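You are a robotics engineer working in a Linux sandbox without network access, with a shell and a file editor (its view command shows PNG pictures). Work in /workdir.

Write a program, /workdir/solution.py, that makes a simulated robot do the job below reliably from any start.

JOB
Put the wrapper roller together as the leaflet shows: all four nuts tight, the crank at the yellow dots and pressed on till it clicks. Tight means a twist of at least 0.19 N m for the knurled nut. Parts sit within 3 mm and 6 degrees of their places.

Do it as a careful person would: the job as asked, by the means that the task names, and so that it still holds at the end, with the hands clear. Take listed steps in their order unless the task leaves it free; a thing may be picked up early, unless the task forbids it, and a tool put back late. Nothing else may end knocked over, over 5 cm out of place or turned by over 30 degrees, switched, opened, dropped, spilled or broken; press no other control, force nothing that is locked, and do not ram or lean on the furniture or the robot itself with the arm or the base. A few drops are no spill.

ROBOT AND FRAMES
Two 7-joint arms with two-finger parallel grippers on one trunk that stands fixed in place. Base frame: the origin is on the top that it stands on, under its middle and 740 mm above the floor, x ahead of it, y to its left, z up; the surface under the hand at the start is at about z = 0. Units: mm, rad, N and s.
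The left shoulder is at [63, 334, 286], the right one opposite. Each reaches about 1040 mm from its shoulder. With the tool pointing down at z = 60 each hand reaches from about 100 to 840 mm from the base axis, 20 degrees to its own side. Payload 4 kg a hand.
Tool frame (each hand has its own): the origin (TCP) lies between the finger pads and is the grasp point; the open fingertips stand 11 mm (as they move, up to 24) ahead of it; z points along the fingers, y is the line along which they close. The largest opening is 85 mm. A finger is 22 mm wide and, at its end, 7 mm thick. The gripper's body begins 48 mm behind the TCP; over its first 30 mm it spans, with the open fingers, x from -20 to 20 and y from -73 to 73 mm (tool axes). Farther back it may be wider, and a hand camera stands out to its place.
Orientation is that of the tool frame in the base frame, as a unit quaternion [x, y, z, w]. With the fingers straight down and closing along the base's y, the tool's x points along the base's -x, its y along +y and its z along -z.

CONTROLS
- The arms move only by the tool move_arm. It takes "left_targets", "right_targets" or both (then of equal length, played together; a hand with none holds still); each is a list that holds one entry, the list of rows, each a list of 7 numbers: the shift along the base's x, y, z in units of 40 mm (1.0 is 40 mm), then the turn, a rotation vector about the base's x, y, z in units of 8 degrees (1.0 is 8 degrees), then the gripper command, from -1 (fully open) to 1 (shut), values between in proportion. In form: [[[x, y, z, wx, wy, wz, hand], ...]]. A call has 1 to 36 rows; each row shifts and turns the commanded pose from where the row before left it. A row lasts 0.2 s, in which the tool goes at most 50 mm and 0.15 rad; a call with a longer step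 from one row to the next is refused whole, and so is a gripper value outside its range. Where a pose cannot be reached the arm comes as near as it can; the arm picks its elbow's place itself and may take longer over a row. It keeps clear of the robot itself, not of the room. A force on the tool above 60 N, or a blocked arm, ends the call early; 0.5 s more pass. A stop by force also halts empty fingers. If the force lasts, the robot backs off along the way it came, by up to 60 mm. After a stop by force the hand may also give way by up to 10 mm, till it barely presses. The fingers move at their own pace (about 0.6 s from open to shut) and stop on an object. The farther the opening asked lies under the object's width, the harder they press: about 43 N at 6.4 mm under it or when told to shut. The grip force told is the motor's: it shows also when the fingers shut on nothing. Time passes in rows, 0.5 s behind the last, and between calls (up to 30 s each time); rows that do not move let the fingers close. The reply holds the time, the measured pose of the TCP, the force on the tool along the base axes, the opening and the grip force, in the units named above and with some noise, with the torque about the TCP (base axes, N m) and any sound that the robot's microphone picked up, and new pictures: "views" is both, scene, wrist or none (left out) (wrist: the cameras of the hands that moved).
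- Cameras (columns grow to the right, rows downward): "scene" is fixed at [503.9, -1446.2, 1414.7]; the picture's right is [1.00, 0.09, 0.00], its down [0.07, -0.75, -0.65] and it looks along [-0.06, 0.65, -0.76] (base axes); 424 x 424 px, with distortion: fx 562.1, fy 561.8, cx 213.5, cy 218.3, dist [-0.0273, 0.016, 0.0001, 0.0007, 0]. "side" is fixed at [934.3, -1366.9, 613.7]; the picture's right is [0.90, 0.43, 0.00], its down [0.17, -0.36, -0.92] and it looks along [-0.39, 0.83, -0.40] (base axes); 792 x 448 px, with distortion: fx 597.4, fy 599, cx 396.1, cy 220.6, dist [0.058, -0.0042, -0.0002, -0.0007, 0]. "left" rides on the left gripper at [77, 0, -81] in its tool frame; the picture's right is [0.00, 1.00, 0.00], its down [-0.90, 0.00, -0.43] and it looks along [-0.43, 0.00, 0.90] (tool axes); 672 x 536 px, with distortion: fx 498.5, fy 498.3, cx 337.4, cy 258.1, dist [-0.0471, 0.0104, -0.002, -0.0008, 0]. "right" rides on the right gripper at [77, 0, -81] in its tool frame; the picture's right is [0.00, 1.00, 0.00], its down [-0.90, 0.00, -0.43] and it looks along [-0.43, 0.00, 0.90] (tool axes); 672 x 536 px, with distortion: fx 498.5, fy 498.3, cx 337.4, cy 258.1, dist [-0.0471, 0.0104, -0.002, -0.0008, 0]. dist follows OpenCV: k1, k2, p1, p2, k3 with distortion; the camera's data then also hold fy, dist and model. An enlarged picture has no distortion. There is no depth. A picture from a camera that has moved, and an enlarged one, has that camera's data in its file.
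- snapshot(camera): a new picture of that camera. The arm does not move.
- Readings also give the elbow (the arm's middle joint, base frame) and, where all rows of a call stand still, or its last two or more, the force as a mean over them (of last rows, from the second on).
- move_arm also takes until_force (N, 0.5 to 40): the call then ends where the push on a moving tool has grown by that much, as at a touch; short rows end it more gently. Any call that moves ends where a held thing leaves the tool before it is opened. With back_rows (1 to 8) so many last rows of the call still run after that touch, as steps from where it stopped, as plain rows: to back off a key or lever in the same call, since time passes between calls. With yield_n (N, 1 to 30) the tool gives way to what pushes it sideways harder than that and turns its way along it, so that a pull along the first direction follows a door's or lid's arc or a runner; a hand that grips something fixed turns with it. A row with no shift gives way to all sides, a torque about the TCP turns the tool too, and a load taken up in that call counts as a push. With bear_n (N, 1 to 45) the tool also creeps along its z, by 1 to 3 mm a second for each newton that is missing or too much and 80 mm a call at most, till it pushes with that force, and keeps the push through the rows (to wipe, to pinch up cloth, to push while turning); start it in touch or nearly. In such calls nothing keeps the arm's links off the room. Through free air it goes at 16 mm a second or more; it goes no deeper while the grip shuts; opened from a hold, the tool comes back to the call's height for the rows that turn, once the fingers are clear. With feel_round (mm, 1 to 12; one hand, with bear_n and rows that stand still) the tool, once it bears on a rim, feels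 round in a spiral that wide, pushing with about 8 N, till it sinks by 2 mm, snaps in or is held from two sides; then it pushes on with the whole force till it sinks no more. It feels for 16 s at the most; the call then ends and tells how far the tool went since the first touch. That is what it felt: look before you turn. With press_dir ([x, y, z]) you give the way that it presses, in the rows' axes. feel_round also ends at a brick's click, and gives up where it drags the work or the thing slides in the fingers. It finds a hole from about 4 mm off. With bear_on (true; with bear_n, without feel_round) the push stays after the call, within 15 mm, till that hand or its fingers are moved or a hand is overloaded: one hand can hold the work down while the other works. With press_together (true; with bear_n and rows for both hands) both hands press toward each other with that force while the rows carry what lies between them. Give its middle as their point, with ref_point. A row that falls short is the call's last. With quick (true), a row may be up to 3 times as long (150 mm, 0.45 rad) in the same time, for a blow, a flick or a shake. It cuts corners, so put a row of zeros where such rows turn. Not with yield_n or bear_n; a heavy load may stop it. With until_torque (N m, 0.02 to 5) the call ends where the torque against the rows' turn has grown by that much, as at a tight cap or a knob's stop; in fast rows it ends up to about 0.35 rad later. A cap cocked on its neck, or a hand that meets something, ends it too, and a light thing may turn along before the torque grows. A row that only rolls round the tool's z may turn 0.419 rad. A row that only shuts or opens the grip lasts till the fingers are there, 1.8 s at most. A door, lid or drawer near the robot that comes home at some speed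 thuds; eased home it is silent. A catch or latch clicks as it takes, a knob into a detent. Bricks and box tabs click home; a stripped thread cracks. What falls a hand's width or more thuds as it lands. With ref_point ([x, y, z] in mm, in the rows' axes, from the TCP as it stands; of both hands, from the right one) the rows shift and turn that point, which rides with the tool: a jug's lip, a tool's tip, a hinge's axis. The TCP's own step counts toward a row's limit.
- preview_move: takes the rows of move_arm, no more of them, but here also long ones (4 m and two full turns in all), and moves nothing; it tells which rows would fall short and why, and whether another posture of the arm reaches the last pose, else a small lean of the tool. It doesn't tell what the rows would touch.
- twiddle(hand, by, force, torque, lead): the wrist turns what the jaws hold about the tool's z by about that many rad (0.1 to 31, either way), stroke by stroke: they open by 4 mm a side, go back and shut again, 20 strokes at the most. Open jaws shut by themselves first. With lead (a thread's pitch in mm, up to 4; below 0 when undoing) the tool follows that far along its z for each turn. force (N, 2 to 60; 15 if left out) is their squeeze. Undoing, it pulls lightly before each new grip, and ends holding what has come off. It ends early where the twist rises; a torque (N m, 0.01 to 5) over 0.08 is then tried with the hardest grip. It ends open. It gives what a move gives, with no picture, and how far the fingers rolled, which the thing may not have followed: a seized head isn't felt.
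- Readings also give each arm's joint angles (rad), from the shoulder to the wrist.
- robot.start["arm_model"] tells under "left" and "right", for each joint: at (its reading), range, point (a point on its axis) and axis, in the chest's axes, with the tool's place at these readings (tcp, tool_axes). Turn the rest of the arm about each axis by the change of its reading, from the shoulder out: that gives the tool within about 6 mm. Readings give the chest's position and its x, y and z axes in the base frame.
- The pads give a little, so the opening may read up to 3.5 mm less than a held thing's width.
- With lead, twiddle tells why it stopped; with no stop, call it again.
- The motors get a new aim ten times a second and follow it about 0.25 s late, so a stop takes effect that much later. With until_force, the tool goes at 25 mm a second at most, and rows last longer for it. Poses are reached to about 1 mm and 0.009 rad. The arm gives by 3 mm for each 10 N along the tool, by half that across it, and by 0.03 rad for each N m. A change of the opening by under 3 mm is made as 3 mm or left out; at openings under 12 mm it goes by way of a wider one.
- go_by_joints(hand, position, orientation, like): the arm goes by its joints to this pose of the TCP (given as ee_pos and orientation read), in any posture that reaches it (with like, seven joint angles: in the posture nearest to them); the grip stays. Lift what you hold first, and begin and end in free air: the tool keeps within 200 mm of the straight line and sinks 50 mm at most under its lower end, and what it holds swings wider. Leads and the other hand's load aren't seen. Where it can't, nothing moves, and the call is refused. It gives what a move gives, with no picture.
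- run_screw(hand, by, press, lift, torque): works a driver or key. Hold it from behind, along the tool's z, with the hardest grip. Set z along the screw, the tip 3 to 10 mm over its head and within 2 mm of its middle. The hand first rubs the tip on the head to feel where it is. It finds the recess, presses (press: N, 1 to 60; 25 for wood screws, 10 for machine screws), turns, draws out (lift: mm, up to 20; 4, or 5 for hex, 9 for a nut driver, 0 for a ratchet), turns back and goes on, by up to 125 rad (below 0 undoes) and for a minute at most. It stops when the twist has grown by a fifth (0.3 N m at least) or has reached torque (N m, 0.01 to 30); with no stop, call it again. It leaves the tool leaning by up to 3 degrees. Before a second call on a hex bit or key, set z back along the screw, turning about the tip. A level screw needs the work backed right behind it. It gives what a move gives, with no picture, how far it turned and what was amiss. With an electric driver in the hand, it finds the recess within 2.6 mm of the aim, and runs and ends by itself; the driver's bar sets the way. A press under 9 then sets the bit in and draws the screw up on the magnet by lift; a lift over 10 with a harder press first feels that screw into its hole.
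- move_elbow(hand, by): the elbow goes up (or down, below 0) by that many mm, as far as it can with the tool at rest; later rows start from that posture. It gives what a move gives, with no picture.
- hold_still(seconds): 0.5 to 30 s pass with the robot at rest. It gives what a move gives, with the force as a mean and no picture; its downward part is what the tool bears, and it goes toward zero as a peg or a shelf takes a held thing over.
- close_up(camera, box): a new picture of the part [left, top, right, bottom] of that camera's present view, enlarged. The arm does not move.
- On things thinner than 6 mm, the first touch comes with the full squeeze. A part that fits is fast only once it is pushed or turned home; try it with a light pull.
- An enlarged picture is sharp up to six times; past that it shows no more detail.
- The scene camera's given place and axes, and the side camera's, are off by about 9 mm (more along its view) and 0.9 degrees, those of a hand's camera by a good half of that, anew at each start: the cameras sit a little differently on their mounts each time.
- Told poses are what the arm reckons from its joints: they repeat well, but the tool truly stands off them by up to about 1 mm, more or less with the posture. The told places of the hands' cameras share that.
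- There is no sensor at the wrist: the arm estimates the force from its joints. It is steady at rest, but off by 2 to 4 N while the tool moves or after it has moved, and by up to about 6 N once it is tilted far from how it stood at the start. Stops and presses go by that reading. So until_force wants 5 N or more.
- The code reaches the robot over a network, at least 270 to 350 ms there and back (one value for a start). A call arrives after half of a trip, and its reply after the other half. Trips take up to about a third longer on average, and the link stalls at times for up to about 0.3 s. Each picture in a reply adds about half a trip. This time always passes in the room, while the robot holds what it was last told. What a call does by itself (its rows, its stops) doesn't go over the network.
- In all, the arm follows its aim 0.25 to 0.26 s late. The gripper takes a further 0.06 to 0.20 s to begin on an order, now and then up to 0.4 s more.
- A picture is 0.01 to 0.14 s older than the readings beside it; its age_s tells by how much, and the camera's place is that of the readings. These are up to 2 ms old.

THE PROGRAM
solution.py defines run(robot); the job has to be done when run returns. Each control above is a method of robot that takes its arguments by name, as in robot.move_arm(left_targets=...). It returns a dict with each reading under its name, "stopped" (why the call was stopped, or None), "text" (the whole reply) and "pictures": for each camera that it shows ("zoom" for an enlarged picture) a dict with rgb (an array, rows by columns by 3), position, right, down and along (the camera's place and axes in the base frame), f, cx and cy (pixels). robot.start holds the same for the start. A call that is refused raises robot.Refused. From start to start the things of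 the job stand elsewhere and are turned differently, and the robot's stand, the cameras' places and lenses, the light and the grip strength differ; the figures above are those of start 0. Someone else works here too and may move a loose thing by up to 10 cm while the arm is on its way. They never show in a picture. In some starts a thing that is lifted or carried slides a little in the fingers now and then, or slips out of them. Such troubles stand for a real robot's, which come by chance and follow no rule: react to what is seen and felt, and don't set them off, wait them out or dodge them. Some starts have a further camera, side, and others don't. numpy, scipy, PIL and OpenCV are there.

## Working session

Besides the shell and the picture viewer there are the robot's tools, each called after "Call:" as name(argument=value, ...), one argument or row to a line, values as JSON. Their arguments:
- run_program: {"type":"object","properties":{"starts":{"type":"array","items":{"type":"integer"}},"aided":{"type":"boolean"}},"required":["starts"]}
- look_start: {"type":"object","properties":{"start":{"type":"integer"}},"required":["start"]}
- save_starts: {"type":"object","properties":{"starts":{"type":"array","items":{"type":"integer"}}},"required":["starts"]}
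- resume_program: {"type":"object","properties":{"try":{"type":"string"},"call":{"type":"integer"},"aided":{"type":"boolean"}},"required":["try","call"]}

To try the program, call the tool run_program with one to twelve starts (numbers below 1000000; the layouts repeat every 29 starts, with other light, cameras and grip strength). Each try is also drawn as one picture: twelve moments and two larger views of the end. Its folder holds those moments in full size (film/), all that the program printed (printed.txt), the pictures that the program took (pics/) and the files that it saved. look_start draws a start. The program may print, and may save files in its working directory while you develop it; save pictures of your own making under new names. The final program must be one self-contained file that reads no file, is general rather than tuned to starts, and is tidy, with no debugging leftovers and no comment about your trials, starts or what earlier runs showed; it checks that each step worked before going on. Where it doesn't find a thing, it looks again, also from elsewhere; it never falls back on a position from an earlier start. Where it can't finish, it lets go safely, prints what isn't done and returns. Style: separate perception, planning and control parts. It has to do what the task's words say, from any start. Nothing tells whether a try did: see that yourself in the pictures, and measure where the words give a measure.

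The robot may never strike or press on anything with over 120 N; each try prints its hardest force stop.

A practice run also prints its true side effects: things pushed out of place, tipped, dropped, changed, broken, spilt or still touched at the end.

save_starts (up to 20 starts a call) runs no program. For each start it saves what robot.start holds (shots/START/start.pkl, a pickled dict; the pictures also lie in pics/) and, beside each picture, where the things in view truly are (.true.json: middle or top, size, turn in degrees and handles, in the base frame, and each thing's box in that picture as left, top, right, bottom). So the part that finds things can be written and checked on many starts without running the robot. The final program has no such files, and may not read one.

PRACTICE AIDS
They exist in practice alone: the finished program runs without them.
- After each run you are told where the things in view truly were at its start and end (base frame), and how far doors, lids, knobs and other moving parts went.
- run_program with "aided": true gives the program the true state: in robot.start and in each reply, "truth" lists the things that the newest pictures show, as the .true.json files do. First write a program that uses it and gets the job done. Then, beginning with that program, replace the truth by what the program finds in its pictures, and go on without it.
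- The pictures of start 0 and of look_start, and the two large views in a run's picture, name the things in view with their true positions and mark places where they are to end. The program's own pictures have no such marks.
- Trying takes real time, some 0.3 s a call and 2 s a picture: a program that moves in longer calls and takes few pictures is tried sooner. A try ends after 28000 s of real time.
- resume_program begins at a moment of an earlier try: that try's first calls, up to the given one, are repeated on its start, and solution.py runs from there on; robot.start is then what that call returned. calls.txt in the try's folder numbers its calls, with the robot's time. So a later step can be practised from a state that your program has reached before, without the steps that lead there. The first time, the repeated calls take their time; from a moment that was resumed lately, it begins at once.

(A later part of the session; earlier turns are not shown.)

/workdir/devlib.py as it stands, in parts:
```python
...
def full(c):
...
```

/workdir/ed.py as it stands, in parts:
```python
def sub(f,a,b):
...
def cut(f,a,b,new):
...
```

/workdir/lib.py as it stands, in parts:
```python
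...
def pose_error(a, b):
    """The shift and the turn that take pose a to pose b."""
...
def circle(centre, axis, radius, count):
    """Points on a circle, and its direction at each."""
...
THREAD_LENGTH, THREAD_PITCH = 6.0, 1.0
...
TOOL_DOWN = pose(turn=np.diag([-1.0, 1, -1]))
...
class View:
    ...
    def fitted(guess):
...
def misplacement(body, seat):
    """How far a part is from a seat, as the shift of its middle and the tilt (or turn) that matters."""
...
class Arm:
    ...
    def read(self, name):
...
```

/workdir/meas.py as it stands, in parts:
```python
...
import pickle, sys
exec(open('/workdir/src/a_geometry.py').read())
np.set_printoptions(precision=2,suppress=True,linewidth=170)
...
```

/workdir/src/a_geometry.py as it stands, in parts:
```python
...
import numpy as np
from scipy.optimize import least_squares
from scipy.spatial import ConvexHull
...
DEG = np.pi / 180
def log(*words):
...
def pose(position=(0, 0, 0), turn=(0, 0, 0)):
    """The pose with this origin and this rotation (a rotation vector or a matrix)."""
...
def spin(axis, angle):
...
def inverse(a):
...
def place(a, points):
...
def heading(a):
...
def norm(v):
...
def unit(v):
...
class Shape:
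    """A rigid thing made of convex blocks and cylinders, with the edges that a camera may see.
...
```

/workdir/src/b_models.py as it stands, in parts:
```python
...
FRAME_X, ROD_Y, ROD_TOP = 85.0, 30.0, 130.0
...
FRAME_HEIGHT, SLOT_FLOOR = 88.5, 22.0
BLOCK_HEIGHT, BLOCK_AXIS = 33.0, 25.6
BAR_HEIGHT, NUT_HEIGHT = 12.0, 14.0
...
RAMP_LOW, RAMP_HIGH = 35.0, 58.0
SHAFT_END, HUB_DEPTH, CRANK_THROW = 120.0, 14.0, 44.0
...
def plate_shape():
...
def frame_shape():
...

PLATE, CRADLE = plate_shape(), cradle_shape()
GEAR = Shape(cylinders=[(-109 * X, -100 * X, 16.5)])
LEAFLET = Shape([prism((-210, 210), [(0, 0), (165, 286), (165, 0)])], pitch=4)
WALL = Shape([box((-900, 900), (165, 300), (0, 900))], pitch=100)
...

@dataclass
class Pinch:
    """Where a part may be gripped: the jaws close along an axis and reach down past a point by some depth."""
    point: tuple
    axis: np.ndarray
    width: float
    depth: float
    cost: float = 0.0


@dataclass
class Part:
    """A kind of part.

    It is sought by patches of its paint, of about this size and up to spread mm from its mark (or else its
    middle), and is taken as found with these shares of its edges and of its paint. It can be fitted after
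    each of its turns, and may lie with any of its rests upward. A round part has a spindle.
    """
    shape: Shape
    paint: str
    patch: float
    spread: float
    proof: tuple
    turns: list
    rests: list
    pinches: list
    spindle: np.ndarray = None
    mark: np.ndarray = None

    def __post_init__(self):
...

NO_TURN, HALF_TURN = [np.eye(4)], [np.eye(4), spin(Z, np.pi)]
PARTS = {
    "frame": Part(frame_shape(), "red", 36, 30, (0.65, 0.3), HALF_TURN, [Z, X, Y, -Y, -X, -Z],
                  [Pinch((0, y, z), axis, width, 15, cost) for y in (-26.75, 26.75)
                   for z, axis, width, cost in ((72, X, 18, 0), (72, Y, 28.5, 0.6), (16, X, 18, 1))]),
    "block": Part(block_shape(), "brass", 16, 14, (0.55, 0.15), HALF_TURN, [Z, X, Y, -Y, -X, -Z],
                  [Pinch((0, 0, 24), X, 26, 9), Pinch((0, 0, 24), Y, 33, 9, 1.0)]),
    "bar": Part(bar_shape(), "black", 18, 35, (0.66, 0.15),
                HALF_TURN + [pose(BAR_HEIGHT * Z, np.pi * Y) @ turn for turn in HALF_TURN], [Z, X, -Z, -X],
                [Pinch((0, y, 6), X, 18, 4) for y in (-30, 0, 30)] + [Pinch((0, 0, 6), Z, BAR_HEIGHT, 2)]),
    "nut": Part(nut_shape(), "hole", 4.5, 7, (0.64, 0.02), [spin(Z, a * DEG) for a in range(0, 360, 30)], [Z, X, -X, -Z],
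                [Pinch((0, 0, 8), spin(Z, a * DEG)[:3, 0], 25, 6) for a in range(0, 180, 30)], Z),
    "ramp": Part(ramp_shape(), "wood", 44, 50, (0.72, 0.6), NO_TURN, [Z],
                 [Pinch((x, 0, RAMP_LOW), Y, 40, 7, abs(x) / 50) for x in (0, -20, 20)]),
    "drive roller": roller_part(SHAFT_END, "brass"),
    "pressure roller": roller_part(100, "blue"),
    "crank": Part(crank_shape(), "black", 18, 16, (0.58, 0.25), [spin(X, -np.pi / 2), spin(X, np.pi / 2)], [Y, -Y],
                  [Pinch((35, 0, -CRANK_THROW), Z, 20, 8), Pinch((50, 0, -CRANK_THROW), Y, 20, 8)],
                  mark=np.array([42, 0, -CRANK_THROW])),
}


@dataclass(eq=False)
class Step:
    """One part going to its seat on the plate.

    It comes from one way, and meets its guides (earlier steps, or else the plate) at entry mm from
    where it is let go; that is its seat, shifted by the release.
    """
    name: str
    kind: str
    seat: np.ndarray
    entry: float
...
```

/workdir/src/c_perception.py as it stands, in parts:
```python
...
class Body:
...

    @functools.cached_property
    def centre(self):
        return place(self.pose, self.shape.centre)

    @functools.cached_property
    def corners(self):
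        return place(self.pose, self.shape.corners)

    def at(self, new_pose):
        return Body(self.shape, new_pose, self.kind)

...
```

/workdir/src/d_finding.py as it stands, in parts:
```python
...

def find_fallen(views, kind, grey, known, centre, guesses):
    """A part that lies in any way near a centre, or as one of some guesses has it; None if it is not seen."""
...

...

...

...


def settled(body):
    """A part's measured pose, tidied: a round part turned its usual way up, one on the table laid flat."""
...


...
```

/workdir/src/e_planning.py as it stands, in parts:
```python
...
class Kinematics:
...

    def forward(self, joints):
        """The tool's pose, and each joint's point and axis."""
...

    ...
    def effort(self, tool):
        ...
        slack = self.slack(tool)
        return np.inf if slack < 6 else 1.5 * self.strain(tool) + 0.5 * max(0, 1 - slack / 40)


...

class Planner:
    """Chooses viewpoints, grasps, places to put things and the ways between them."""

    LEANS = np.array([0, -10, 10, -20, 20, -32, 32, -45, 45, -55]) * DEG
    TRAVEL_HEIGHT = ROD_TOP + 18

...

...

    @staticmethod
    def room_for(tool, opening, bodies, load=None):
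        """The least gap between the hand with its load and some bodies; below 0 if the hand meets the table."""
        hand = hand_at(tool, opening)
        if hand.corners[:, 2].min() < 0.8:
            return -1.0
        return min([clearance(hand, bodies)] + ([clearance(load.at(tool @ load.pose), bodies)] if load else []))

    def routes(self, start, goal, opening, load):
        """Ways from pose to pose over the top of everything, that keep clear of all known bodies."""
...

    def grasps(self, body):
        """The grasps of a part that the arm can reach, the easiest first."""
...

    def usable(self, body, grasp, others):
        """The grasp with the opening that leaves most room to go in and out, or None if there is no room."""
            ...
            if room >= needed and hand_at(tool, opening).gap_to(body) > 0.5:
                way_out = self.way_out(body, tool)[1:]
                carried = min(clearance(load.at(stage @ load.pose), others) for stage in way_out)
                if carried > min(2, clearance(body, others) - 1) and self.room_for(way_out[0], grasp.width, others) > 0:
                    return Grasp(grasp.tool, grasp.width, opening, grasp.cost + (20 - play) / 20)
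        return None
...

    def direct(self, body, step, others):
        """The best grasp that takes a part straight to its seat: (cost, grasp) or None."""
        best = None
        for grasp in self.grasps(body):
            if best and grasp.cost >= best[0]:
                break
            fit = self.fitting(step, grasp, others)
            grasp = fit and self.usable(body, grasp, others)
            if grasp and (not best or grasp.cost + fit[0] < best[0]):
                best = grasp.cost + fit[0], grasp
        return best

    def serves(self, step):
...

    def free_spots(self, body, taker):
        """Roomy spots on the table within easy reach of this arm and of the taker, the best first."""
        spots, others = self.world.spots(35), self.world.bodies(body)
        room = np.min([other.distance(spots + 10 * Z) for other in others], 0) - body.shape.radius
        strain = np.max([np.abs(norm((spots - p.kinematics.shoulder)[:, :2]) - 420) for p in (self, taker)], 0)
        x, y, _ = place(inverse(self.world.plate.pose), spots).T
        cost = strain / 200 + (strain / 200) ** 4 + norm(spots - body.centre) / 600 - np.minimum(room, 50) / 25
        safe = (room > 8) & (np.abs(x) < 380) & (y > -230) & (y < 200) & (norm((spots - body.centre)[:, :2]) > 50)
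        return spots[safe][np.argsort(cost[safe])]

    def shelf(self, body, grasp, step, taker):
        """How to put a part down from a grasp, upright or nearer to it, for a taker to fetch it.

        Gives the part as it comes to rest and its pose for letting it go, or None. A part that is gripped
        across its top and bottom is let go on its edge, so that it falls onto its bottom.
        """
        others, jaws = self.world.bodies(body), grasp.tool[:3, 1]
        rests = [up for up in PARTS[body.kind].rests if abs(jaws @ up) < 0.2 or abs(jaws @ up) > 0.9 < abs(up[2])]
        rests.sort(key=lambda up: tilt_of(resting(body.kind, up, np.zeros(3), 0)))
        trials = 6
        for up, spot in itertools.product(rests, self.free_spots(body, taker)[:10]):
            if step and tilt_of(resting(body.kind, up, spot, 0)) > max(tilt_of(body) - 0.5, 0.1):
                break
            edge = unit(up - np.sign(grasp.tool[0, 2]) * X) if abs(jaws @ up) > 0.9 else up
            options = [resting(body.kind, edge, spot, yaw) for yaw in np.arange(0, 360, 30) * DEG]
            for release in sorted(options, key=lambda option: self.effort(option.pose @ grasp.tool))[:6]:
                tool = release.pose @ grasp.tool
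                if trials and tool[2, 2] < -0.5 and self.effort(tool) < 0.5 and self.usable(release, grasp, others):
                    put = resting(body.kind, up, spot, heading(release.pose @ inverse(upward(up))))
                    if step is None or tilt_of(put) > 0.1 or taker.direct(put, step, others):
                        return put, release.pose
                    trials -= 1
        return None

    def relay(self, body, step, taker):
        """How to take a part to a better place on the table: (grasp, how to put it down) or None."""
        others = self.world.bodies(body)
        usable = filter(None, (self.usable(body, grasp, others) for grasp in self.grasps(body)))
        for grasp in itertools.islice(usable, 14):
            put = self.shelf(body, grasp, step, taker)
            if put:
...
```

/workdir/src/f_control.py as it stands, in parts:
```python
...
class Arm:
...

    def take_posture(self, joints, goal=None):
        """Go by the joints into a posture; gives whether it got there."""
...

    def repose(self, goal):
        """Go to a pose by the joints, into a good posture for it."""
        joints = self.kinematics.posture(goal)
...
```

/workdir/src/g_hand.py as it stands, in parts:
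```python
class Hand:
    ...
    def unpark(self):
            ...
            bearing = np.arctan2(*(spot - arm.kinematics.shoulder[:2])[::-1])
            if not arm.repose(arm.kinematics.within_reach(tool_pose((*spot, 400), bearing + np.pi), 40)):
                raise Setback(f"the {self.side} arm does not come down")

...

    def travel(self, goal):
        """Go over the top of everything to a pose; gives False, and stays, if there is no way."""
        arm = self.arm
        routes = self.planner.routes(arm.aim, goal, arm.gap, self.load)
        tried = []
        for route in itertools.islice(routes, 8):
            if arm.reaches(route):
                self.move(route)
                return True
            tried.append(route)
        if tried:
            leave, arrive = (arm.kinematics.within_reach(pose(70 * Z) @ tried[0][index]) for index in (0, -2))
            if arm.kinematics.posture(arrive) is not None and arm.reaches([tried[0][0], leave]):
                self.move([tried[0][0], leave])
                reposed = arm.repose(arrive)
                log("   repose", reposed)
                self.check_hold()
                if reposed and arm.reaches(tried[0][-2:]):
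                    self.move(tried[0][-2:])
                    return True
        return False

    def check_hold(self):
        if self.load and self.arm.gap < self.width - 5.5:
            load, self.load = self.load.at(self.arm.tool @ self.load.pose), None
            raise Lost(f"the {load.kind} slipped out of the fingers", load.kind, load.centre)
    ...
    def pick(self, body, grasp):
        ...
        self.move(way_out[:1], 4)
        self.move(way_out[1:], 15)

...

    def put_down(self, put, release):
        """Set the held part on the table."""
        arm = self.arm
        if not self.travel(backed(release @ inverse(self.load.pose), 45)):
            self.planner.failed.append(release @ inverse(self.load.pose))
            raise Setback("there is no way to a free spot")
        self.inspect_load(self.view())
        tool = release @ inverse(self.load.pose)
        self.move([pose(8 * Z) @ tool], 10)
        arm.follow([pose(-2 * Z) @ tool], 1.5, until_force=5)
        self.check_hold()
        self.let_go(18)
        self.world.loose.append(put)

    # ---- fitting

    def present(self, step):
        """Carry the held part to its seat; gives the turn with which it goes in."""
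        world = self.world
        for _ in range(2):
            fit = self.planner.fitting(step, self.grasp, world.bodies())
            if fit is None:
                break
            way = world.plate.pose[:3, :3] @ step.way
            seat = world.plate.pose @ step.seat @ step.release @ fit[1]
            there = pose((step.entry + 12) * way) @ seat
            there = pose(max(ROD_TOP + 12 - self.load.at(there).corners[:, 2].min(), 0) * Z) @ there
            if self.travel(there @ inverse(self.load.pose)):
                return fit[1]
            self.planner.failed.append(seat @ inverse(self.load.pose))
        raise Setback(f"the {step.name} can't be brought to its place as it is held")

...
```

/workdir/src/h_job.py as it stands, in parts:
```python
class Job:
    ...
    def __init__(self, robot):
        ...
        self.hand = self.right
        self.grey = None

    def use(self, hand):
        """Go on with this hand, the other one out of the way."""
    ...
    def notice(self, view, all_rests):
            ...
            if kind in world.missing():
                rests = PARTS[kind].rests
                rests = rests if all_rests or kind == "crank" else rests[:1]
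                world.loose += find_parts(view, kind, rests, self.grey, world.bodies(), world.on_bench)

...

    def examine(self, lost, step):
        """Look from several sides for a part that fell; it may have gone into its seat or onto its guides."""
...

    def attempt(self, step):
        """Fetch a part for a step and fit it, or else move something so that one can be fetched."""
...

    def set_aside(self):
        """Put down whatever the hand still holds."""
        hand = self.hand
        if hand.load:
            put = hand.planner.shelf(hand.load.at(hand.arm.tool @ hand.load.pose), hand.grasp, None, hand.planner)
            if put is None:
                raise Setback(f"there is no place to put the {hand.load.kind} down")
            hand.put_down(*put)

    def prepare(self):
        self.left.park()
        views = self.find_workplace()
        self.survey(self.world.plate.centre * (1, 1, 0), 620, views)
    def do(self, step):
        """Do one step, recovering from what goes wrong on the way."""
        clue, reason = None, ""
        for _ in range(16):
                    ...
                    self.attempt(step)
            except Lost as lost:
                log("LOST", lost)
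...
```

View /workdir/runs/030_start28/film.png

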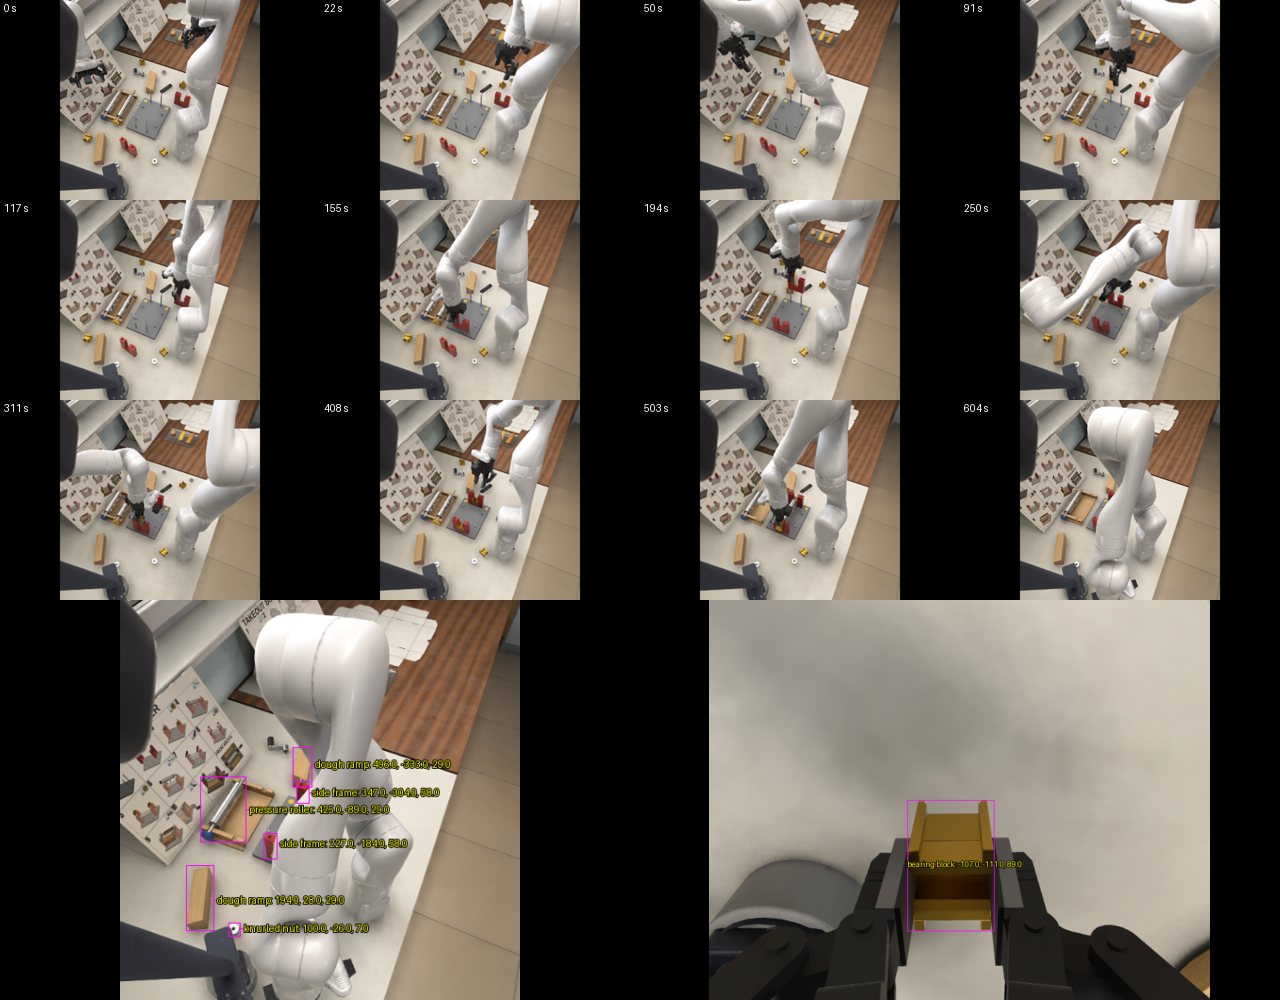

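```bash
cd /workdir; cp -r src src_v2; cat ed.py; cat build.py; cat > p1.py <<'E'
from ed import *
# ---- models
sub('b_models.py','''PLATE, CRADLE = plate_shape(), cradle_shape()
''','''PLATE, CRADLE = plate_shape(), cradle_shape()
SLAB = Shape(PLATE.pieces[:1], pitch=10)
''')
cut('b_models.py','NO_TURN, HALF_TURN =','@dataclass(eq=False)\nclass Step','''NO_TURN, HALF_TURN = [np.eye(4)], [np.eye(4), spin(Z, np.pi)]
ALL_SIDES = [Z, X, Y, -Y, -X, -Z]
RIM = [spin(Z, angle * DEG)[:3, 0] for angle in range(0, 360, 30)]
RAMP_SLOPE = unit([0, RAMP_LOW - RAMP_HIGH, 40])
PARTS = {
    "frame": Part(frame_shape(), "red", 36, 30, (0.65, 0.3), HALF_TURN, ALL_SIDES,
                  [Pinch((0, y, z), axis, width, 15, cost) for y in (-26.75, 26.75) for z, axis, width, cost in
                   ((72, X, 18, 0), (72, Y, 28.5, 0.6), (16, X, 18, 1), (50, Y, 28.5, 1.2))]
                  + [Pinch((0, 0, SLOT_FLOOR / 2), Z, SLOT_FLOOR, 7, 1.2)]),
    "block": Part(block_shape(), "brass", 16, 14, (0.55, 0.15), HALF_TURN, ALL_SIDES,
                  [Pinch((0, 0, BLOCK_HEIGHT / 2), axis, width, 1.5, cost)
                   for axis, width, cost in ((X, 26, 0), (Y, 33, 1), (Z, BLOCK_HEIGHT, 1.5))]),
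    "bar": Part(bar_shape(), "black", 18, 35, (0.66, 0.15),
                HALF_TURN + [pose(BAR_HEIGHT * Z, np.pi * Y) @ turn for turn in HALF_TURN], [Z, X, -Z, -X],
                [Pinch((0, y, 6), X, 18, 4) for y in (-30, 0, 30)]
                + [Pinch((0, y, 6), Z, BAR_HEIGHT, 1, abs(y) / 50) for y in (-25, 0, 25)]),
    "nut": Part(nut_shape(), "hole", 4.5, 7, (0.64, 0.02), [spin(Z, a * DEG) for a in range(0, 360, 30)], [Z, -Z] + RIM,
                [Pinch((0, 0, 9), axis, 25, 7) for axis in RIM[:6]] + [Pinch((0, 0, 9), Y, 25, 2, 0.5)], Z, 9 * Z),
    "ramp": Part(ramp_shape(), "wood", 44, 50, (0.72, 0.6), NO_TURN, [Z, Y, -Y, -RAMP_SLOPE, X, -X],
                 [Pinch((x, 0, RAMP_LOW), Y, 40, 7, abs(x) / 50) for x in (0, -20, 20)]
                 + [Pinch((x, 0, z), axis, width, 0, 1.5 + abs(x) / 100) for x in (0, -45, 45)
                    for z, axis, width in ((18, Y, 40), (23, Z, 46.5), (RAMP_HIGH / 2, Z, RAMP_HIGH))]),
    "drive roller": roller_part(SHAFT_END, "brass"),
    "pressure roller": roller_part(100, "blue"),
    "crank": Part(crank_shape(), "black", 18, 16, (0.58, 0.25), [spin(X, -np.pi / 2), spin(X, np.pi / 2)], [Y, -Y],
                  [Pinch((35, 0, -CRANK_THROW), Z, 20, 8), Pinch((50, 0, -CRANK_THROW), Y, 20, 8),
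                   Pinch((50, 0, -CRANK_THROW), Z, 20, 8, 1.5)],
                  mark=np.array([42, 0, -CRANK_THROW])),
}


''')
# ---- perception
sub('c_perception.py','''    def at(self, new_pose):''','''    @functools.cached_property
    def outline(self):
        """The lines that bound the body as seen from above."""
        return ConvexHull(self.corners[:, :2]).equations

    def at(self, new_pose):''')
cut('d_finding.py','def find_fallen(','def settled(','''def look_alikes(body):
    """A part in the same place but turned by quarter turns, as far as it then fills much the same room."""
    mark = PARTS[body.kind].mark
    turned = [body.at(body.pose @ pose(mark, turn) @ pose(-mark)) for turn in Rotation.create_group("O").as_matrix()]
    return [other for other in turned if body.distance(other.corners).max() < 0.4 * body.shape.radius]


def oddness(body, known):
    """By how many mm a part would have to be sunk into what bears it, or to float above it."""
    solids = [Body(SLAB, other.pose) if other.shape is PLATE else other for other in known]
    bottom = body.corners[:, 2].min()
    sunk = -min([bottom] + [body.gap_to(other, 0.0) for other in solids])
    afloat = min([bottom] + [body.gap_to(other, 8.0) for other in known])
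    return max(sunk, min(afloat, 5.0))


def find_fallen(views, kind, grey, known, centre, guesses):
    """A part that lies in any way near a centre, or as one of some guesses has it; None if it is not seen."""
    part, turns = PARTS[kind], attitudes(kind)
    fits = [(0.0, None)]

    def consider(guess, reach):
        support, body = joint_fit(views, joint_fit(views, guess, known, reach)[1], known, 2)
        fits.append((support - 0.08 * max(oddness(body, known) - 1.2, 0), body))
        fits.sort(key=lambda pair: -pair[0])

    for guess in guesses:
        consider(guess, 3)
    for point, view in paint_points(views, kind, grey, known, centre, int(np.clip(8000 / len(turns), 3, 20))):
        if fits[0][0] > part.proof[0] + 0.05:
            break
        bodies = [Body(part.shape, pose(point - place(turn, part.mark)) @ turn, kind) for turn in turns]
        bodies = [body for body in bodies if body.corners[:, 2].min() > -0.3 * part.spread - 8]
        tolerance = min(0.12 * part.shape.radius, 6)
        for body in slide(view, bodies, 0.7 * part.spread, tolerance)[:len(turns) // 100 + 3]:
            ray = unit(body.centre - view.eye) * part.spread
            shifted = [body.at(pose(share * ray) @ body.pose) for share in np.linspace(-0.8, 0.8, 9)]
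            consider(max(shifted, key=lambda guess: sum(other.evidence(guess, body) for other in views)), 1.5 * tolerance)
    for _, body in fits[:2]:
        for guess in look_alikes(body) if body else []:
            consider(guess, 0.15 * part.shape.radius)
    score, body = fits[0]
    log("  fallen", kind, round(score, 2), body and body.centre, body and body.pose[2, :3])
    return settled(body) if score > 0.8 * part.proof[0] else None


''')
# ---- planning
sub('e_planning.py','''    def forward(self, joints):''','''    def droop(self, tool):
        """The upper arm's angle from the upright with the elbow on top; about 0 the arm loses its way."""
        offset = self.wrist(tool) - self.shoulder
        span = norm(offset)
        cosine = (self.upper_arm ** 2 + span ** 2 - self.forearm ** 2) / (2 * self.upper_arm * span)
        return np.arccos(offset[2] / span) - np.arccos(np.clip(cosine, -1, 1))

    def forward(self, joints):''')
sub('e_planning.py','''        return np.inf if slack < 6 else 1.5 * self.strain(tool) + 0.5 * max(0, 1 - slack / 40)''',
'''        if slack < 6:
            return np.inf
        return 1.5 * self.strain(tool) + 0.5 * max(0, 1 - slack / 40) + 2 * max(0, 0.15 - self.droop(tool))''')
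sub('e_planning.py','''class Planner:''','''@dataclass
class Release:
    """A way to let a part go over the table: with one direction on top and from some height, to fall to a rest."""
    top: np.ndarray
    height: float
    rest: np.ndarray
    fall: float


def releases(kind, grasp):
    """For each rest that a grasp can give a part, the release that comes nearest to it."""
    shape, back = PARTS[kind].shape, -grasp.tool[:3, 2]
    hand, tilts = hand_at(grasp.tool, grasp.width + 10).corners, np.arange(0, 90, 3)[:, None] * DEG
    for rest in PARTS[kind].rests:
        tops = unit(np.cos(tilts) * rest + np.sin(tilts) * unit(back - rest * (back @ rest)))
        bottom = (shape.corners @ tops.T).min(0)
        height = np.maximum(bottom + 1.5 - (hand @ tops.T).min(0), 0)
        fall = tops @ shape.skin.mean(0) - bottom
        for i in np.flatnonzero((tops @ back > 0.45) & (height < 4))[:1]:
            if i == 0 or fall[:i].max() < fall[i] < fall[i:i + 3][-1] and fall[i] - fall[0] < 20:
                yield Release(tops[i], height[i], rest, fall[i] - fall[0])


def rest_tilt(kind, up):
    """How many eighths of a turn a part that lies with one direction upward is from lying as it is laid out."""
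    return round(tilt_of(Body(PARTS[kind].shape, upward(up), kind)) / (45 * DEG))


class Planner:''')
cut('e_planning.py','    def routes(self','    def grasps(self','''    def headroom(self, tool, opening, load):
        """How far a pose lies below the height to travel at: over everything, or with a load just over what is near."""
        hand = hand_at(tool, opening)
        if load is None:
            return max(self.TRAVEL_HEIGHT - hand.corners[:, 2].min(), 0)
        points = np.vstack([place(tool, hand.shape.skin), place(tool @ load.pose, load.shape.skin)])
        floor = np.full(len(points), 10.0)
        for body in self.world.bodies():
            top = body.corners[:, 2].max()
            if top < 2 * ROD_TOP and norm((body.centre - tool[:3, 3])[:2]) < body.shape.radius + 300:
                over = (points[:, :2] @ body.outline[:, :2].T + body.outline[:, 2]).max(1) < 18
                floor[over] = np.maximum(floor[over], top)
        return (floor + 15 - points[:, 2]).max()

    def routes(self, start, goal, opening, load):
        """Ways from pose to pose, up, across and down, that keep clear of all known bodies."""
        bodies, within_reach = self.world.bodies(), self.kinematics.within_reach

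        def free(path, most):
            needed = min([most] + [self.room_for(tool, opening, bodies, load) - 2 for tool in (path[0], path[-1])])
            return all(self.room_for(tool, opening, bodies, load) >= needed for tool in subdivided(path))

        for extra in (0, 70, 180):
            first, last = (within_reach(pose((max(self.headroom(tool, opening, load), 0) + extra) * Z) @ tool)
                           for tool in (start, goal))
            if free([start, first], 8) and free([last, goal], 8):
                for swing in self.kinematics.swings(first, last):
                    tools = [first] + [within_reach(tool) for tool in (subdivided([first] + swing, 40) if load else swing)]
                    heights = np.array([tool[2, 3] + self.headroom(tool, opening, load) + extra * bool(load) for tool in tools])
                    heights = np.r_[first[2, 3], maximum_filter1d(heights, 3 if load else 1)[1:-1], last[2, 3]]
                    heights = np.minimum(np.maximum.accumulate(heights), np.maximum.accumulate(heights[::-1])[::-1])
                    path = [within_reach(pose((height - tool[2, 3]) * Z) @ tool) for tool, height in zip(tools, heights)]
                    if free(path, 12):
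                        yield path + [goal]

    def carries(self, body, grasp, goal):
        """Whether there is a way for a part from where it lies to a pose."""
        start, load = self.way_out(body, body.pose @ grasp.tool)[-1], body.at(inverse(grasp.tool))
        planner = Planner(self.kinematics, replace(self.world, loose=[b for b in self.world.loose if b is not body]))
        return next(planner.routes(start, goal @ grasp.tool, grasp.width, load), None) is not None

    def holds(self, body):
        """All grasps from above of a part as it lies, whatever the arm's reach and whatever stands round it."""
        skin, floor = place(body.pose, body.shape.skin), body.corners[:, 2].min() + 2
        for lean, pinch, side in itertools.product(self.LEANS, PARTS[body.kind].pinches, (-1, 1)):
            axis = body.pose[:3, :3] @ pinch.axis
            slant = np.arcsin(np.clip(axis[2], -1, 1))
            if abs(slant) < 40 * DEG:
                askew = pose(place(body.pose, pinch.point), -slant * unit(np.cross(Z, axis)))
                edge = 9 * np.clip(lean / (40 * DEG), -1, 1)
                tool = tool_pose(((11 - abs(edge)) * abs(np.sin(lean)) - pinch.depth) * Z,
                                 np.arctan2(axis[1], axis[0]) + side * np.pi / 2, lean)
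                tool = askew @ tool @ pose((-edge, 0, -tip_reach(pinch.width)))
                lack = floor - Body(finger_shape(round(pinch.width)), tool).corners[:, 2].min() + 6 * abs(slant)
                tool[:3, 3] += askew[:3, 2] * max(lack, 0) / np.cos(slant)
                x, y, z = place(inverse(tool), skin).T
                y = y[(np.abs(x) < 10) & (z < tip_reach(pinch.width) - 1) & (np.abs(y) < pinch.width / 2 + 4)]
                if len(y) and min(y.max(), -y.min()) > pinch.width / 2 - 3:
                    yield Grasp(inverse(body.pose) @ tool, pinch.width, pinch.width, pinch.cost + 2.5 * abs(lean))

''')
cut('e_planning.py','    @staticmethod\n    def way_out','    def usable(','''    @staticmethod
    def way_out(body, tool):
        """How a gripped part is lifted: off the table along the fingers, off anything else straight up."""
        if body.corners[:, 2].min() > 5:
            return [pose(height * Z) @ tool for height in (6, 28)]
        return [pose(6 * Z) @ backed(tool, distance) for distance in (0, 22)]

''')
sub('e_planning.py','''                way_out = self.way_out(body, tool)[1:]
                carried = min(clearance(load.at(stage @ load.pose), others) for stage in way_out)
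                if carried > min(2, clearance(body, others) - 1) and self.room_for(way_out[0], grasp.width, others) > 0:
''','''                out = self.way_out(body, tool)[-1]
                carried = min(clearance(load.at(pose(rise * Z) @ out @ load.pose), others) for rise in (0, 25))
                if carried > min(2, clearance(body, others) - 1) and self.room_for(out, grasp.width, others) > 0:
''')
sub('e_planning.py','''    def direct(self, body, step, others):''','''    def over_seat(self, step, turn):
        """The pose that a part is carried to before it goes down to its seat."""
        plate = self.world.plate.pose
        there = plate @ pose((step.entry + 12) * np.array(step.way)) @ step.seat @ step.release @ turn
        return pose(max(ROD_TOP + 15 - place(there, PARTS[step.kind].shape.corners)[:, 2].min(), 0) * Z) @ there

    def direct(self, body, step, others):''')
sub('e_planning.py','''        best = None
        for grasp in self.grasps(body):
            if best and grasp.cost >= best[0]:
                break
            fit = self.fitting(step, grasp, others)
            grasp = fit and self.usable(body, grasp, others)
            if grasp and (not best or grasp.cost + fit[0] < best[0]):
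                best = grasp.cost + fit[0], grasp
        return best
''','''        best, trials = None, 4
        for grasp in self.grasps(body):
            if not trials or best and grasp.cost >= best[0]:
                break
            fit = self.fitting(step, grasp, others)
            grasp = fit and self.usable(body, grasp, others)
            if grasp and (not best or grasp.cost + fit[0] < best[0]):
                if self.carries(body, grasp, self.over_seat(step, fit[1])):
                    best = grasp.cost + fit[0], grasp
                else:
                    trials -= 1
        return best
''')
s=open('src/e_planning.py').read(); s=s[:s.index('    def free_spots(')]+'''    def free_spots(self, body, taker):
        """Roomy spots on the table within easy reach of this arm and of the taker, the best first."""
        world, size = self.world, body.shape.radius
        spots = world.spots(35)
        room = np.min([other.distance(spots + 10 * Z) for other in world.bodies(body)], 0) - size
        elbow_room = np.min([other.distance(spots + height * Z) for other in world.room for height in (100, 250)], 0)
        strain = np.max([np.abs(norm((spots - p.kinematics.shoulder)[:, :2]) - 440) for p in (self, taker)], 0) / 200
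        cost = (strain + strain ** 4 + norm(spots - body.centre) / 400 - np.minimum(room, 50) / 25
                - np.minimum(elbow_room, 200) / 100)
        x, y, _ = place(inverse(world.plate.pose), spots).T
        safe = (room > 8) & (elbow_room > 90) & (np.abs(x) + size < 385) & (y - size > -250) & (y < 200)
        spots = spots[safe][np.argsort(cost[safe])]
        while len(spots):
            yield spots[0]
            spots = spots[norm(spots - spots[0]) > 55]

    def shelf(self, body, grasp, release, taker, handy):
        """Where to let a part go so that it comes to lie handy: (the part at rest, its pose on release) or None."""
        others, trials = self.world.bodies(body), 5
        for spot in itertools.islice(self.free_spots(body, taker), 10):
            options = [pose(release.height * Z) @ resting(body.kind, release.top, spot, yaw).pose
                       for yaw in np.arange(0, 360, 30) * DEG]
            for there in sorted(options, key=lambda option: self.effort(option @ grasp.tool))[:8:2]:
                tool = there @ grasp.tool
                room = min(self.room_for(backed(tool, distance), grasp.width + 10, others) for distance in (0, 25, 50))
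                if trials and self.effort(tool) < 0.6 and room > 8:
                    turn = upward(there[:3, :3] @ release.rest) @ there @ inverse(upward(release.rest))
                    put = resting(body.kind, release.rest, spot, heading(turn))
                    if handy(put) and self.carries(body, grasp, backed(tool, 35) @ inverse(grasp.tool)):
                        return put, there
                    trials -= 1
        return None

    def regrasps(self, body, others):
        """The grasps of a part with their releases: (its tilt afterwards, grasp, release), the most upright first."""
        options = [(rest_tilt(body.kind, release.rest), grasp.cost + release.fall / 4 + release.height / 4, grasp, release)
                   for grasp in self.grasps(body) for release in releases(body.kind, grasp)]
        options.sort(key=lambda option: option[:2])
        for tilt, alike in itertools.groupby(options, lambda option: option[0]):
            usable = ((tilt, self.usable(body, grasp, others), release) for _, _, grasp, release in alike)
            yield from itertools.islice((option for option in usable if option[1]), 5)

    def goes_on(self, body, step, others):
        """Whether the arm can take a part to its seat, or else set it down more upright."""
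        tilt = rest_tilt(body.kind, body.pose[2, :3])
        if tilt == 0:
            return self.direct(body, step, others) is not None
        return next(self.regrasps(body, others), [tilt])[0] < tilt

    def relay(self, body, step, taker):
        """How to set a part down so that a taker gets on with a step (if any): (grasp, how to put it down) or None."""
        others = self.world.bodies(body)
        for _, grasp, release in self.regrasps(body, others):
            put = self.shelf(body, grasp, release, taker, lambda put: step is None or taker.goes_on(put, step, others))
            if put:
                return grasp, put
        return None

    def blockers(self, body):
        """The loose neighbours that keep a part from being gripped, first those that alone do so."""
        def grippable(*without):
            return any(self.usable(body, grasp, self.world.bodies(body, *without)) for grasp in self.grasps(body))

        near = [other for other in self.world.loose if other is not body and other.gap_to(body, 80) < 80]
        if grippable() or not grippable(*near):
            return []
        return sorted(near, key=lambda other: (not grippable(other), other.gap_to(body, 80)))
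'''
open('src/e_planning.py','w').write(s)
sub('a_geometry.py','from scipy.optimize','from scipy.ndimage import maximum_filter1d\nfrom scipy.optimize')
sub('e_planning.py','-45, 45, -55])','-45, 45, -58])')
E
python3 p1.py
```

```text
def sub(f,a,b):
    f='/workdir/src/'+f; s=open(f).read(); assert s.count(a)==1,(f,a,s.count(a)); open(f,'w').write(s.replace(a,b))
def cut(f,a,b,new):
    f='/workdir/src/'+f; s=open(f).read(); assert s.count(a)==1,(f,a,s.count(a)); i=s.index(a); j=s.index(b,i+1) if b else len(s); open(f,'w').write(s[:i]+new+s[j:])
import glob,sys,re
src=''.join(open(f).read() for f in sorted(glob.glob('/workdir/src/*.py')))
open('/workdir/lib.py','w').write(src)
if len(sys.argv)>1:
    open('/workdir/solution.py','w').write(src+('' if sys.argv[1]=='final' else '\n\n'+open(sys.argv[1]).read()))
```

```bash
cd /workdir; cat > p2.py <<'E'
from ed import *
sub('f_control.py','''    def take_posture(self''','''    def straighten(self):
        """Raise the elbow if it has sagged to one side; the tool stays where it is."""
        arm = self.kinematics
        sag = arm.shoulder[2] + arm.upper_arm * np.cos(arm.droop(self.aim)) - self.read("elbow")[2]
        if sag > 30:
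            before = self.read("joint angles"), self.tool
            self._call("move_elbow", hand=self.side, by=float(sag))
            log("   elbow", sag, before[0], self.read("joint angles"), pose_error(before[1], self.tool)[:3], self.reading["stopped"])

    @property
    def flipped(self):
        """Whether the arm reaches over its own back, where its first joints come to their ends."""
        return self.read("joint angles")[1] < 0 < self.kinematics.droop(self.aim) - 0.1

    def take_posture(self''')
cut('f_control.py','''
    def repose(self, goal):''',None,'')
sub('e_planning.py','''    def carries(self''','''    def hop(self, joints, start, goal, opening, load):
        """A way by the joints, high up, into a good posture: (the pose to leave from, to come to, its joints) or None."""
        bodies = self.world.bodies()
        for height in (self.TRAVEL_HEIGHT + 70, self.TRAVEL_HEIGHT + 170):
            lows = [min(hand_at(tool, opening).corners[:, 2].min(), load.at(tool @ load.pose).corners[:, 2].min() if load else height)
                    for tool in (start, goal)]
            leave, arrive = (self.kinematics.within_reach(pose((height - low) * Z) @ tool) for low, tool in zip(lows, (start, goal)))
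            first, last = self.kinematics.solve(leave, joints, 0.0), self.kinematics.posture(arrive)
            if first is not None and last is not None:
                swing = [self.kinematics.forward(first + share * (last - first))[0] for share in np.linspace(0, 1, 25)]
                if all(self.room_for(tool, opening, bodies, load) > 15 for tool in swing + subdivided([arrive, goal])[:-2]):
                    return leave, arrive, last
        return None

    def carries(self''')
sub('g_hand.py','''            if not arm.repose(arm.kinematics.within_reach(tool_pose((*spot, 400), bearing + np.pi), 40)):
''','''            joints = arm.kinematics.posture(arm.kinematics.within_reach(tool_pose((*spot, 400), bearing + np.pi), 40))
            if joints is None or not arm.take_posture(joints):
''')
cut('g_hand.py','    def travel(self','    def check_hold(','''    def travel(self, goal):
        """Go up, across and down to a pose; gives False if there is no way."""
        arm = self.arm
        for fresh_posture in (False, True):
            routes = list(itertools.islice(self.planner.routes(arm.aim, goal, arm.gap, self.load), 1))
            if routes and (fresh_posture or arm.flipped and not self.load):
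                self.hop(routes[0])
            for route in itertools.islice(self.planner.routes(arm.aim, goal, arm.gap, self.load), 6):
                if arm.reaches(route):
                    self.move(route)
                    arm.straighten()
                    return True
        return False

    def hop(self, route):
        """Skip to over the end of a route by the joints, which gives the arm a fresh posture."""
        arm = self.arm
        plan = self.planner.hop(arm.read("joint angles"), route[0], route[-2], arm.gap, self.load)
        log("   hop", plan is not None)
        if plan and arm.reaches([route[0], plan[0]]):
            self.move([route[0], plan[0]])
            log("   hopped", arm.take_posture(plan[2], plan[1]))
            self.check_hold()

''')
sub('g_hand.py','''        self.move(way_out[1:], 15)''','''        self.move(way_out[1:], 12)''')
cut('g_hand.py','    def put_down(','    # ---- fitting','''    def put_down(self, put, release):
        """Let the held part go at a pose on the table, from which it comes to lie as put."""
        arm = self.arm
        if not self.travel(backed(release @ inverse(self.load.pose), 35)):
            self.planner.failed.append(release @ inverse(self.load.pose))
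            raise Setback("there is no way to a free spot")
        self.inspect_load(self.view())
        tool = release @ inverse(self.load.pose)
        tool[2, 3] += max(1.5 - hand_at(tool, self.width + 10).corners[:, 2].min(), 0)
        flat = norm(self.load.at(tool @ self.load.pose).corners - put.corners).max() < 1.5
        if not arm.follow([pose(8 * Z) @ tool], 10, until_force=12):
            arm.follow([pose(-2 * flat * Z) @ tool], 1.5, until_force=5)
        self.check_hold()
        flat &= norm(arm.tool[:3, 3] - tool[:3, 3]) < 4
        log("  put down", put.kind, put.centre, put.pose[2, :3], flat, pose_error(tool, arm.tool)[:3])
        self.let_go(18 if flat else 10)
        if not flat:
            raise Lost(f"the {put.kind} was left to tip over", put.kind, put.centre)
        self.world.loose.append(put)

    def lay_down(self):
        """Lower the held part until it touches something, and let it go there."""
        arm, load = self.arm, self.load
        arm.follow([pose(-load.at(arm.aim @ load.pose).corners[:, 2].min() * Z) @ arm.aim], 5, until_force=6)
        spot = place(arm.tool @ load.pose, load.shape.centre)
        self.let_go(10)
        raise Lost(f"the {load.kind} had to be laid down", load.kind, spot)

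''')
cut('g_hand.py','''            way = world.plate.pose[:3, :3] @ step.way
            seat = world''','''        raise Setback(f"the {step.name} can't be brought''','''            if self.travel(self.planner.over_seat(step, fit[1]) @ inverse(self.load.pose)):
                return fit[1]
            self.planner.failed.append(world.plate.pose @ step.seat @ step.release @ fit[1] @ inverse(self.load.pose))
''')
sub('h_job.py','''        self.grey = None
''','''        self.grey = None
        self.last_seen = {}
''')
sub('h_job.py','''                rests = PARTS[kind].rests
                rests = rests if all_rests or kind == "crank" else rests[:1]
''','''                rests = PARTS[kind].rests[:6 if all_rests or kind == "crank" else 1]
''')
cut('h_job.py','    def examine(','    def attempt(','''    def examine(self, kind, spot, step, guesses=()):
        """Look from several sides for a part that fell about a spot; it may have gone onto its guides or into its seat."""
        world, hand = self.world, self.hand
        facing = heading(hand.arm.aim @ TOOL_DOWN)
        views = [hand.look_at(spot * (1, 1, 0) + 35 * Z, 320, facing + turn * DEG, -10 * DEG) for turn in (0, 110, -110)]
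        views, seat = list(filter(None, views)), world.plate.pose @ step.seat
        guided = kind == step.kind != "crank" and norm((spot - seat[:3, 3])[:2]) < 60
        if guided:
            guesses = [Body(PARTS[kind].shape, pose(height * Z) @ seat, kind)
                       for height in np.arange(0, step.entry + step.release[2, 3] + 3, 3)]
        body = find_fallen(views, kind, self.grey, world.bodies(), spot, guesses) if len(views) > 1 else None
        if body:
            shift, tilt = misplacement(body, seat)
            guided = guided and norm(shift[:2]) < 3 and tilt < 6 * DEG
            log("  examined", shift, tilt / DEG)
            if guided and kind == "nut" and abs(shift[2] - THREAD_LENGTH) < 3:
                hand.run_down(step)
            elif guided and kind != "nut" and abs(shift[2]) < 2.5:
                world.fitted[step.name] = body.at(seat)
            else:
                world.loose.append(body)
        return views

    def rummage(self, centre, radius, step, views=()):
        """Look over the table for parts that may lie any way up, and make sure of each from several sides."""
        loose = self.world.loose
        known = len(loose)
        self.survey(centre, radius, views, all_rests=True)
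        for body in loose[known:]:
            loose.remove(body)
            self.examine(body.kind, body.centre, step, [body])

    def search(self, lost, step):
        """Look for a part about where it was lost."""
        self.last_seen[lost.kind] = lost.spot
        self.hand.clear_off()
        views = self.examine(lost.kind, lost.spot, step) if lost.fallen else []
        if lost.kind in self.world.missing():
            self.use(self.right)
            if lost.fallen:
                self.rummage(lost.spot, 260, step, views)
            else:
                self.survey(lost.spot, 160)
                if lost.kind in self.world.missing():
                    self.examine(lost.kind, lost.spot, step)

    def hunt(self, step):
        """Look everywhere for the part that a step needs."""
        world, middle = self.world, self.world.plate.centre * (1, 1, 0)
        self.use(self.right)
        self.rummage(middle, 620, step)
        spot = self.last_seen.get(step.kind, middle)
        for place_to_look in [spot, middle, *circle(spot, Z, 180, 6)[0]]:
            if step.name in world.fitted or any(body.kind == step.kind for body in world.loose):
                return
            if world.on_bench(place_to_look):
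                self.examine(step.kind, place_to_look, step)

''')
cut('h_job.py','    def set_aside(','    def prepare(','''    def set_aside(self):
        """Put down whatever the hand still holds."""
        hand = self.hand
        if hand.load:
            held = hand.load.at(hand.arm.tool @ hand.load.pose)
            for release in sorted(releases(held.kind, hand.grasp), key=lambda way: (rest_tilt(held.kind, way.rest), way.fall)):
                put = hand.planner.shelf(held, hand.grasp, release, hand.planner, lambda put: True)
                if put:
                    return hand.put_down(*put)
            hand.lay_down()

''')
cut('h_job.py','        clue, reason = None','            except Lost as lost','''        clue, reason, hunts = None, "", 2
        for _ in range(24):
            try:
                self.set_aside()
                if clue:
                    lost, clue = clue, None
                    self.search(lost, step)
                elif any(body.kind == step.kind for body in self.world.loose):
                    self.attempt(step)
                elif hunts:
                    hunts -= 1
                    self.hunt(step)
                else:
                    reason = f"no {step.kind} was found"
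''')
E
python3 p2.py; python3 build.py; cat t4.py
```

```text
from devlib import *
import sys,time
for s in map(int,sys.argv[1:]):
    K,W=truth_world(s); st=pickle.load(open(f'/workdir/shots/{s}/start.pkl','rb')); PP={'R':Planner(K,W),'L':Planner(Kinematics(st,'left'),W)}; out=[]; t0=time.time()
    for step in STEPS:
      for rep in range(4):
        c=[b for b in W.loose if b.kind==step.kind]
        if not c: break
        done=None
        for n,P in PP.items():
            if not P.serves(step): continue
            plans=[(p[0],i,p[1]) for i,b in enumerate(c) for p in [P.direct(b,step,W.bodies(b))] if p]
            if plans:
                cost,i,g=min(plans); b=c[i]; t=b.pose@g.tool; lean=np.arccos(-t[2,2])/DEG
                if cost>1.5 or n=='L': out.append(f'{n}:{step.kind[:5]}:{cost:.1f}/{lean:.0f}/{g.opening-g.width:.0f}')
                W.loose.remove(b); W.fitted[step.name]=b.at(W.plate.pose@step.seat); done='fit'; break
            for b,pu in itertools.chain(((b,step) for b in c),((o,None) for b in c for o in PP['R'].blockers(b))):
                for m,Q in PP.items():
                    r=Q.relay(b,pu,P)
                    if r: out.append(f'RELAY{m}{n} {b.kind}/{np.arccos(-(b.pose@r[0].tool)[2,2])/DEG:.0f}'); W.loose.remove(b); W.loose.append(r[1][0]); done='relay'; break
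                if done: break
            if done: break
        if not done: out.append(f'FAIL {step.name}'); W.loose.remove(c[0]); W.fitted[step.name]=c[0].at(W.plate.pose@step.seat)
        if done!='relay': break
    print(s,f'{time.time()-t0:.0f}s',' '.join(out),flush=True)
```

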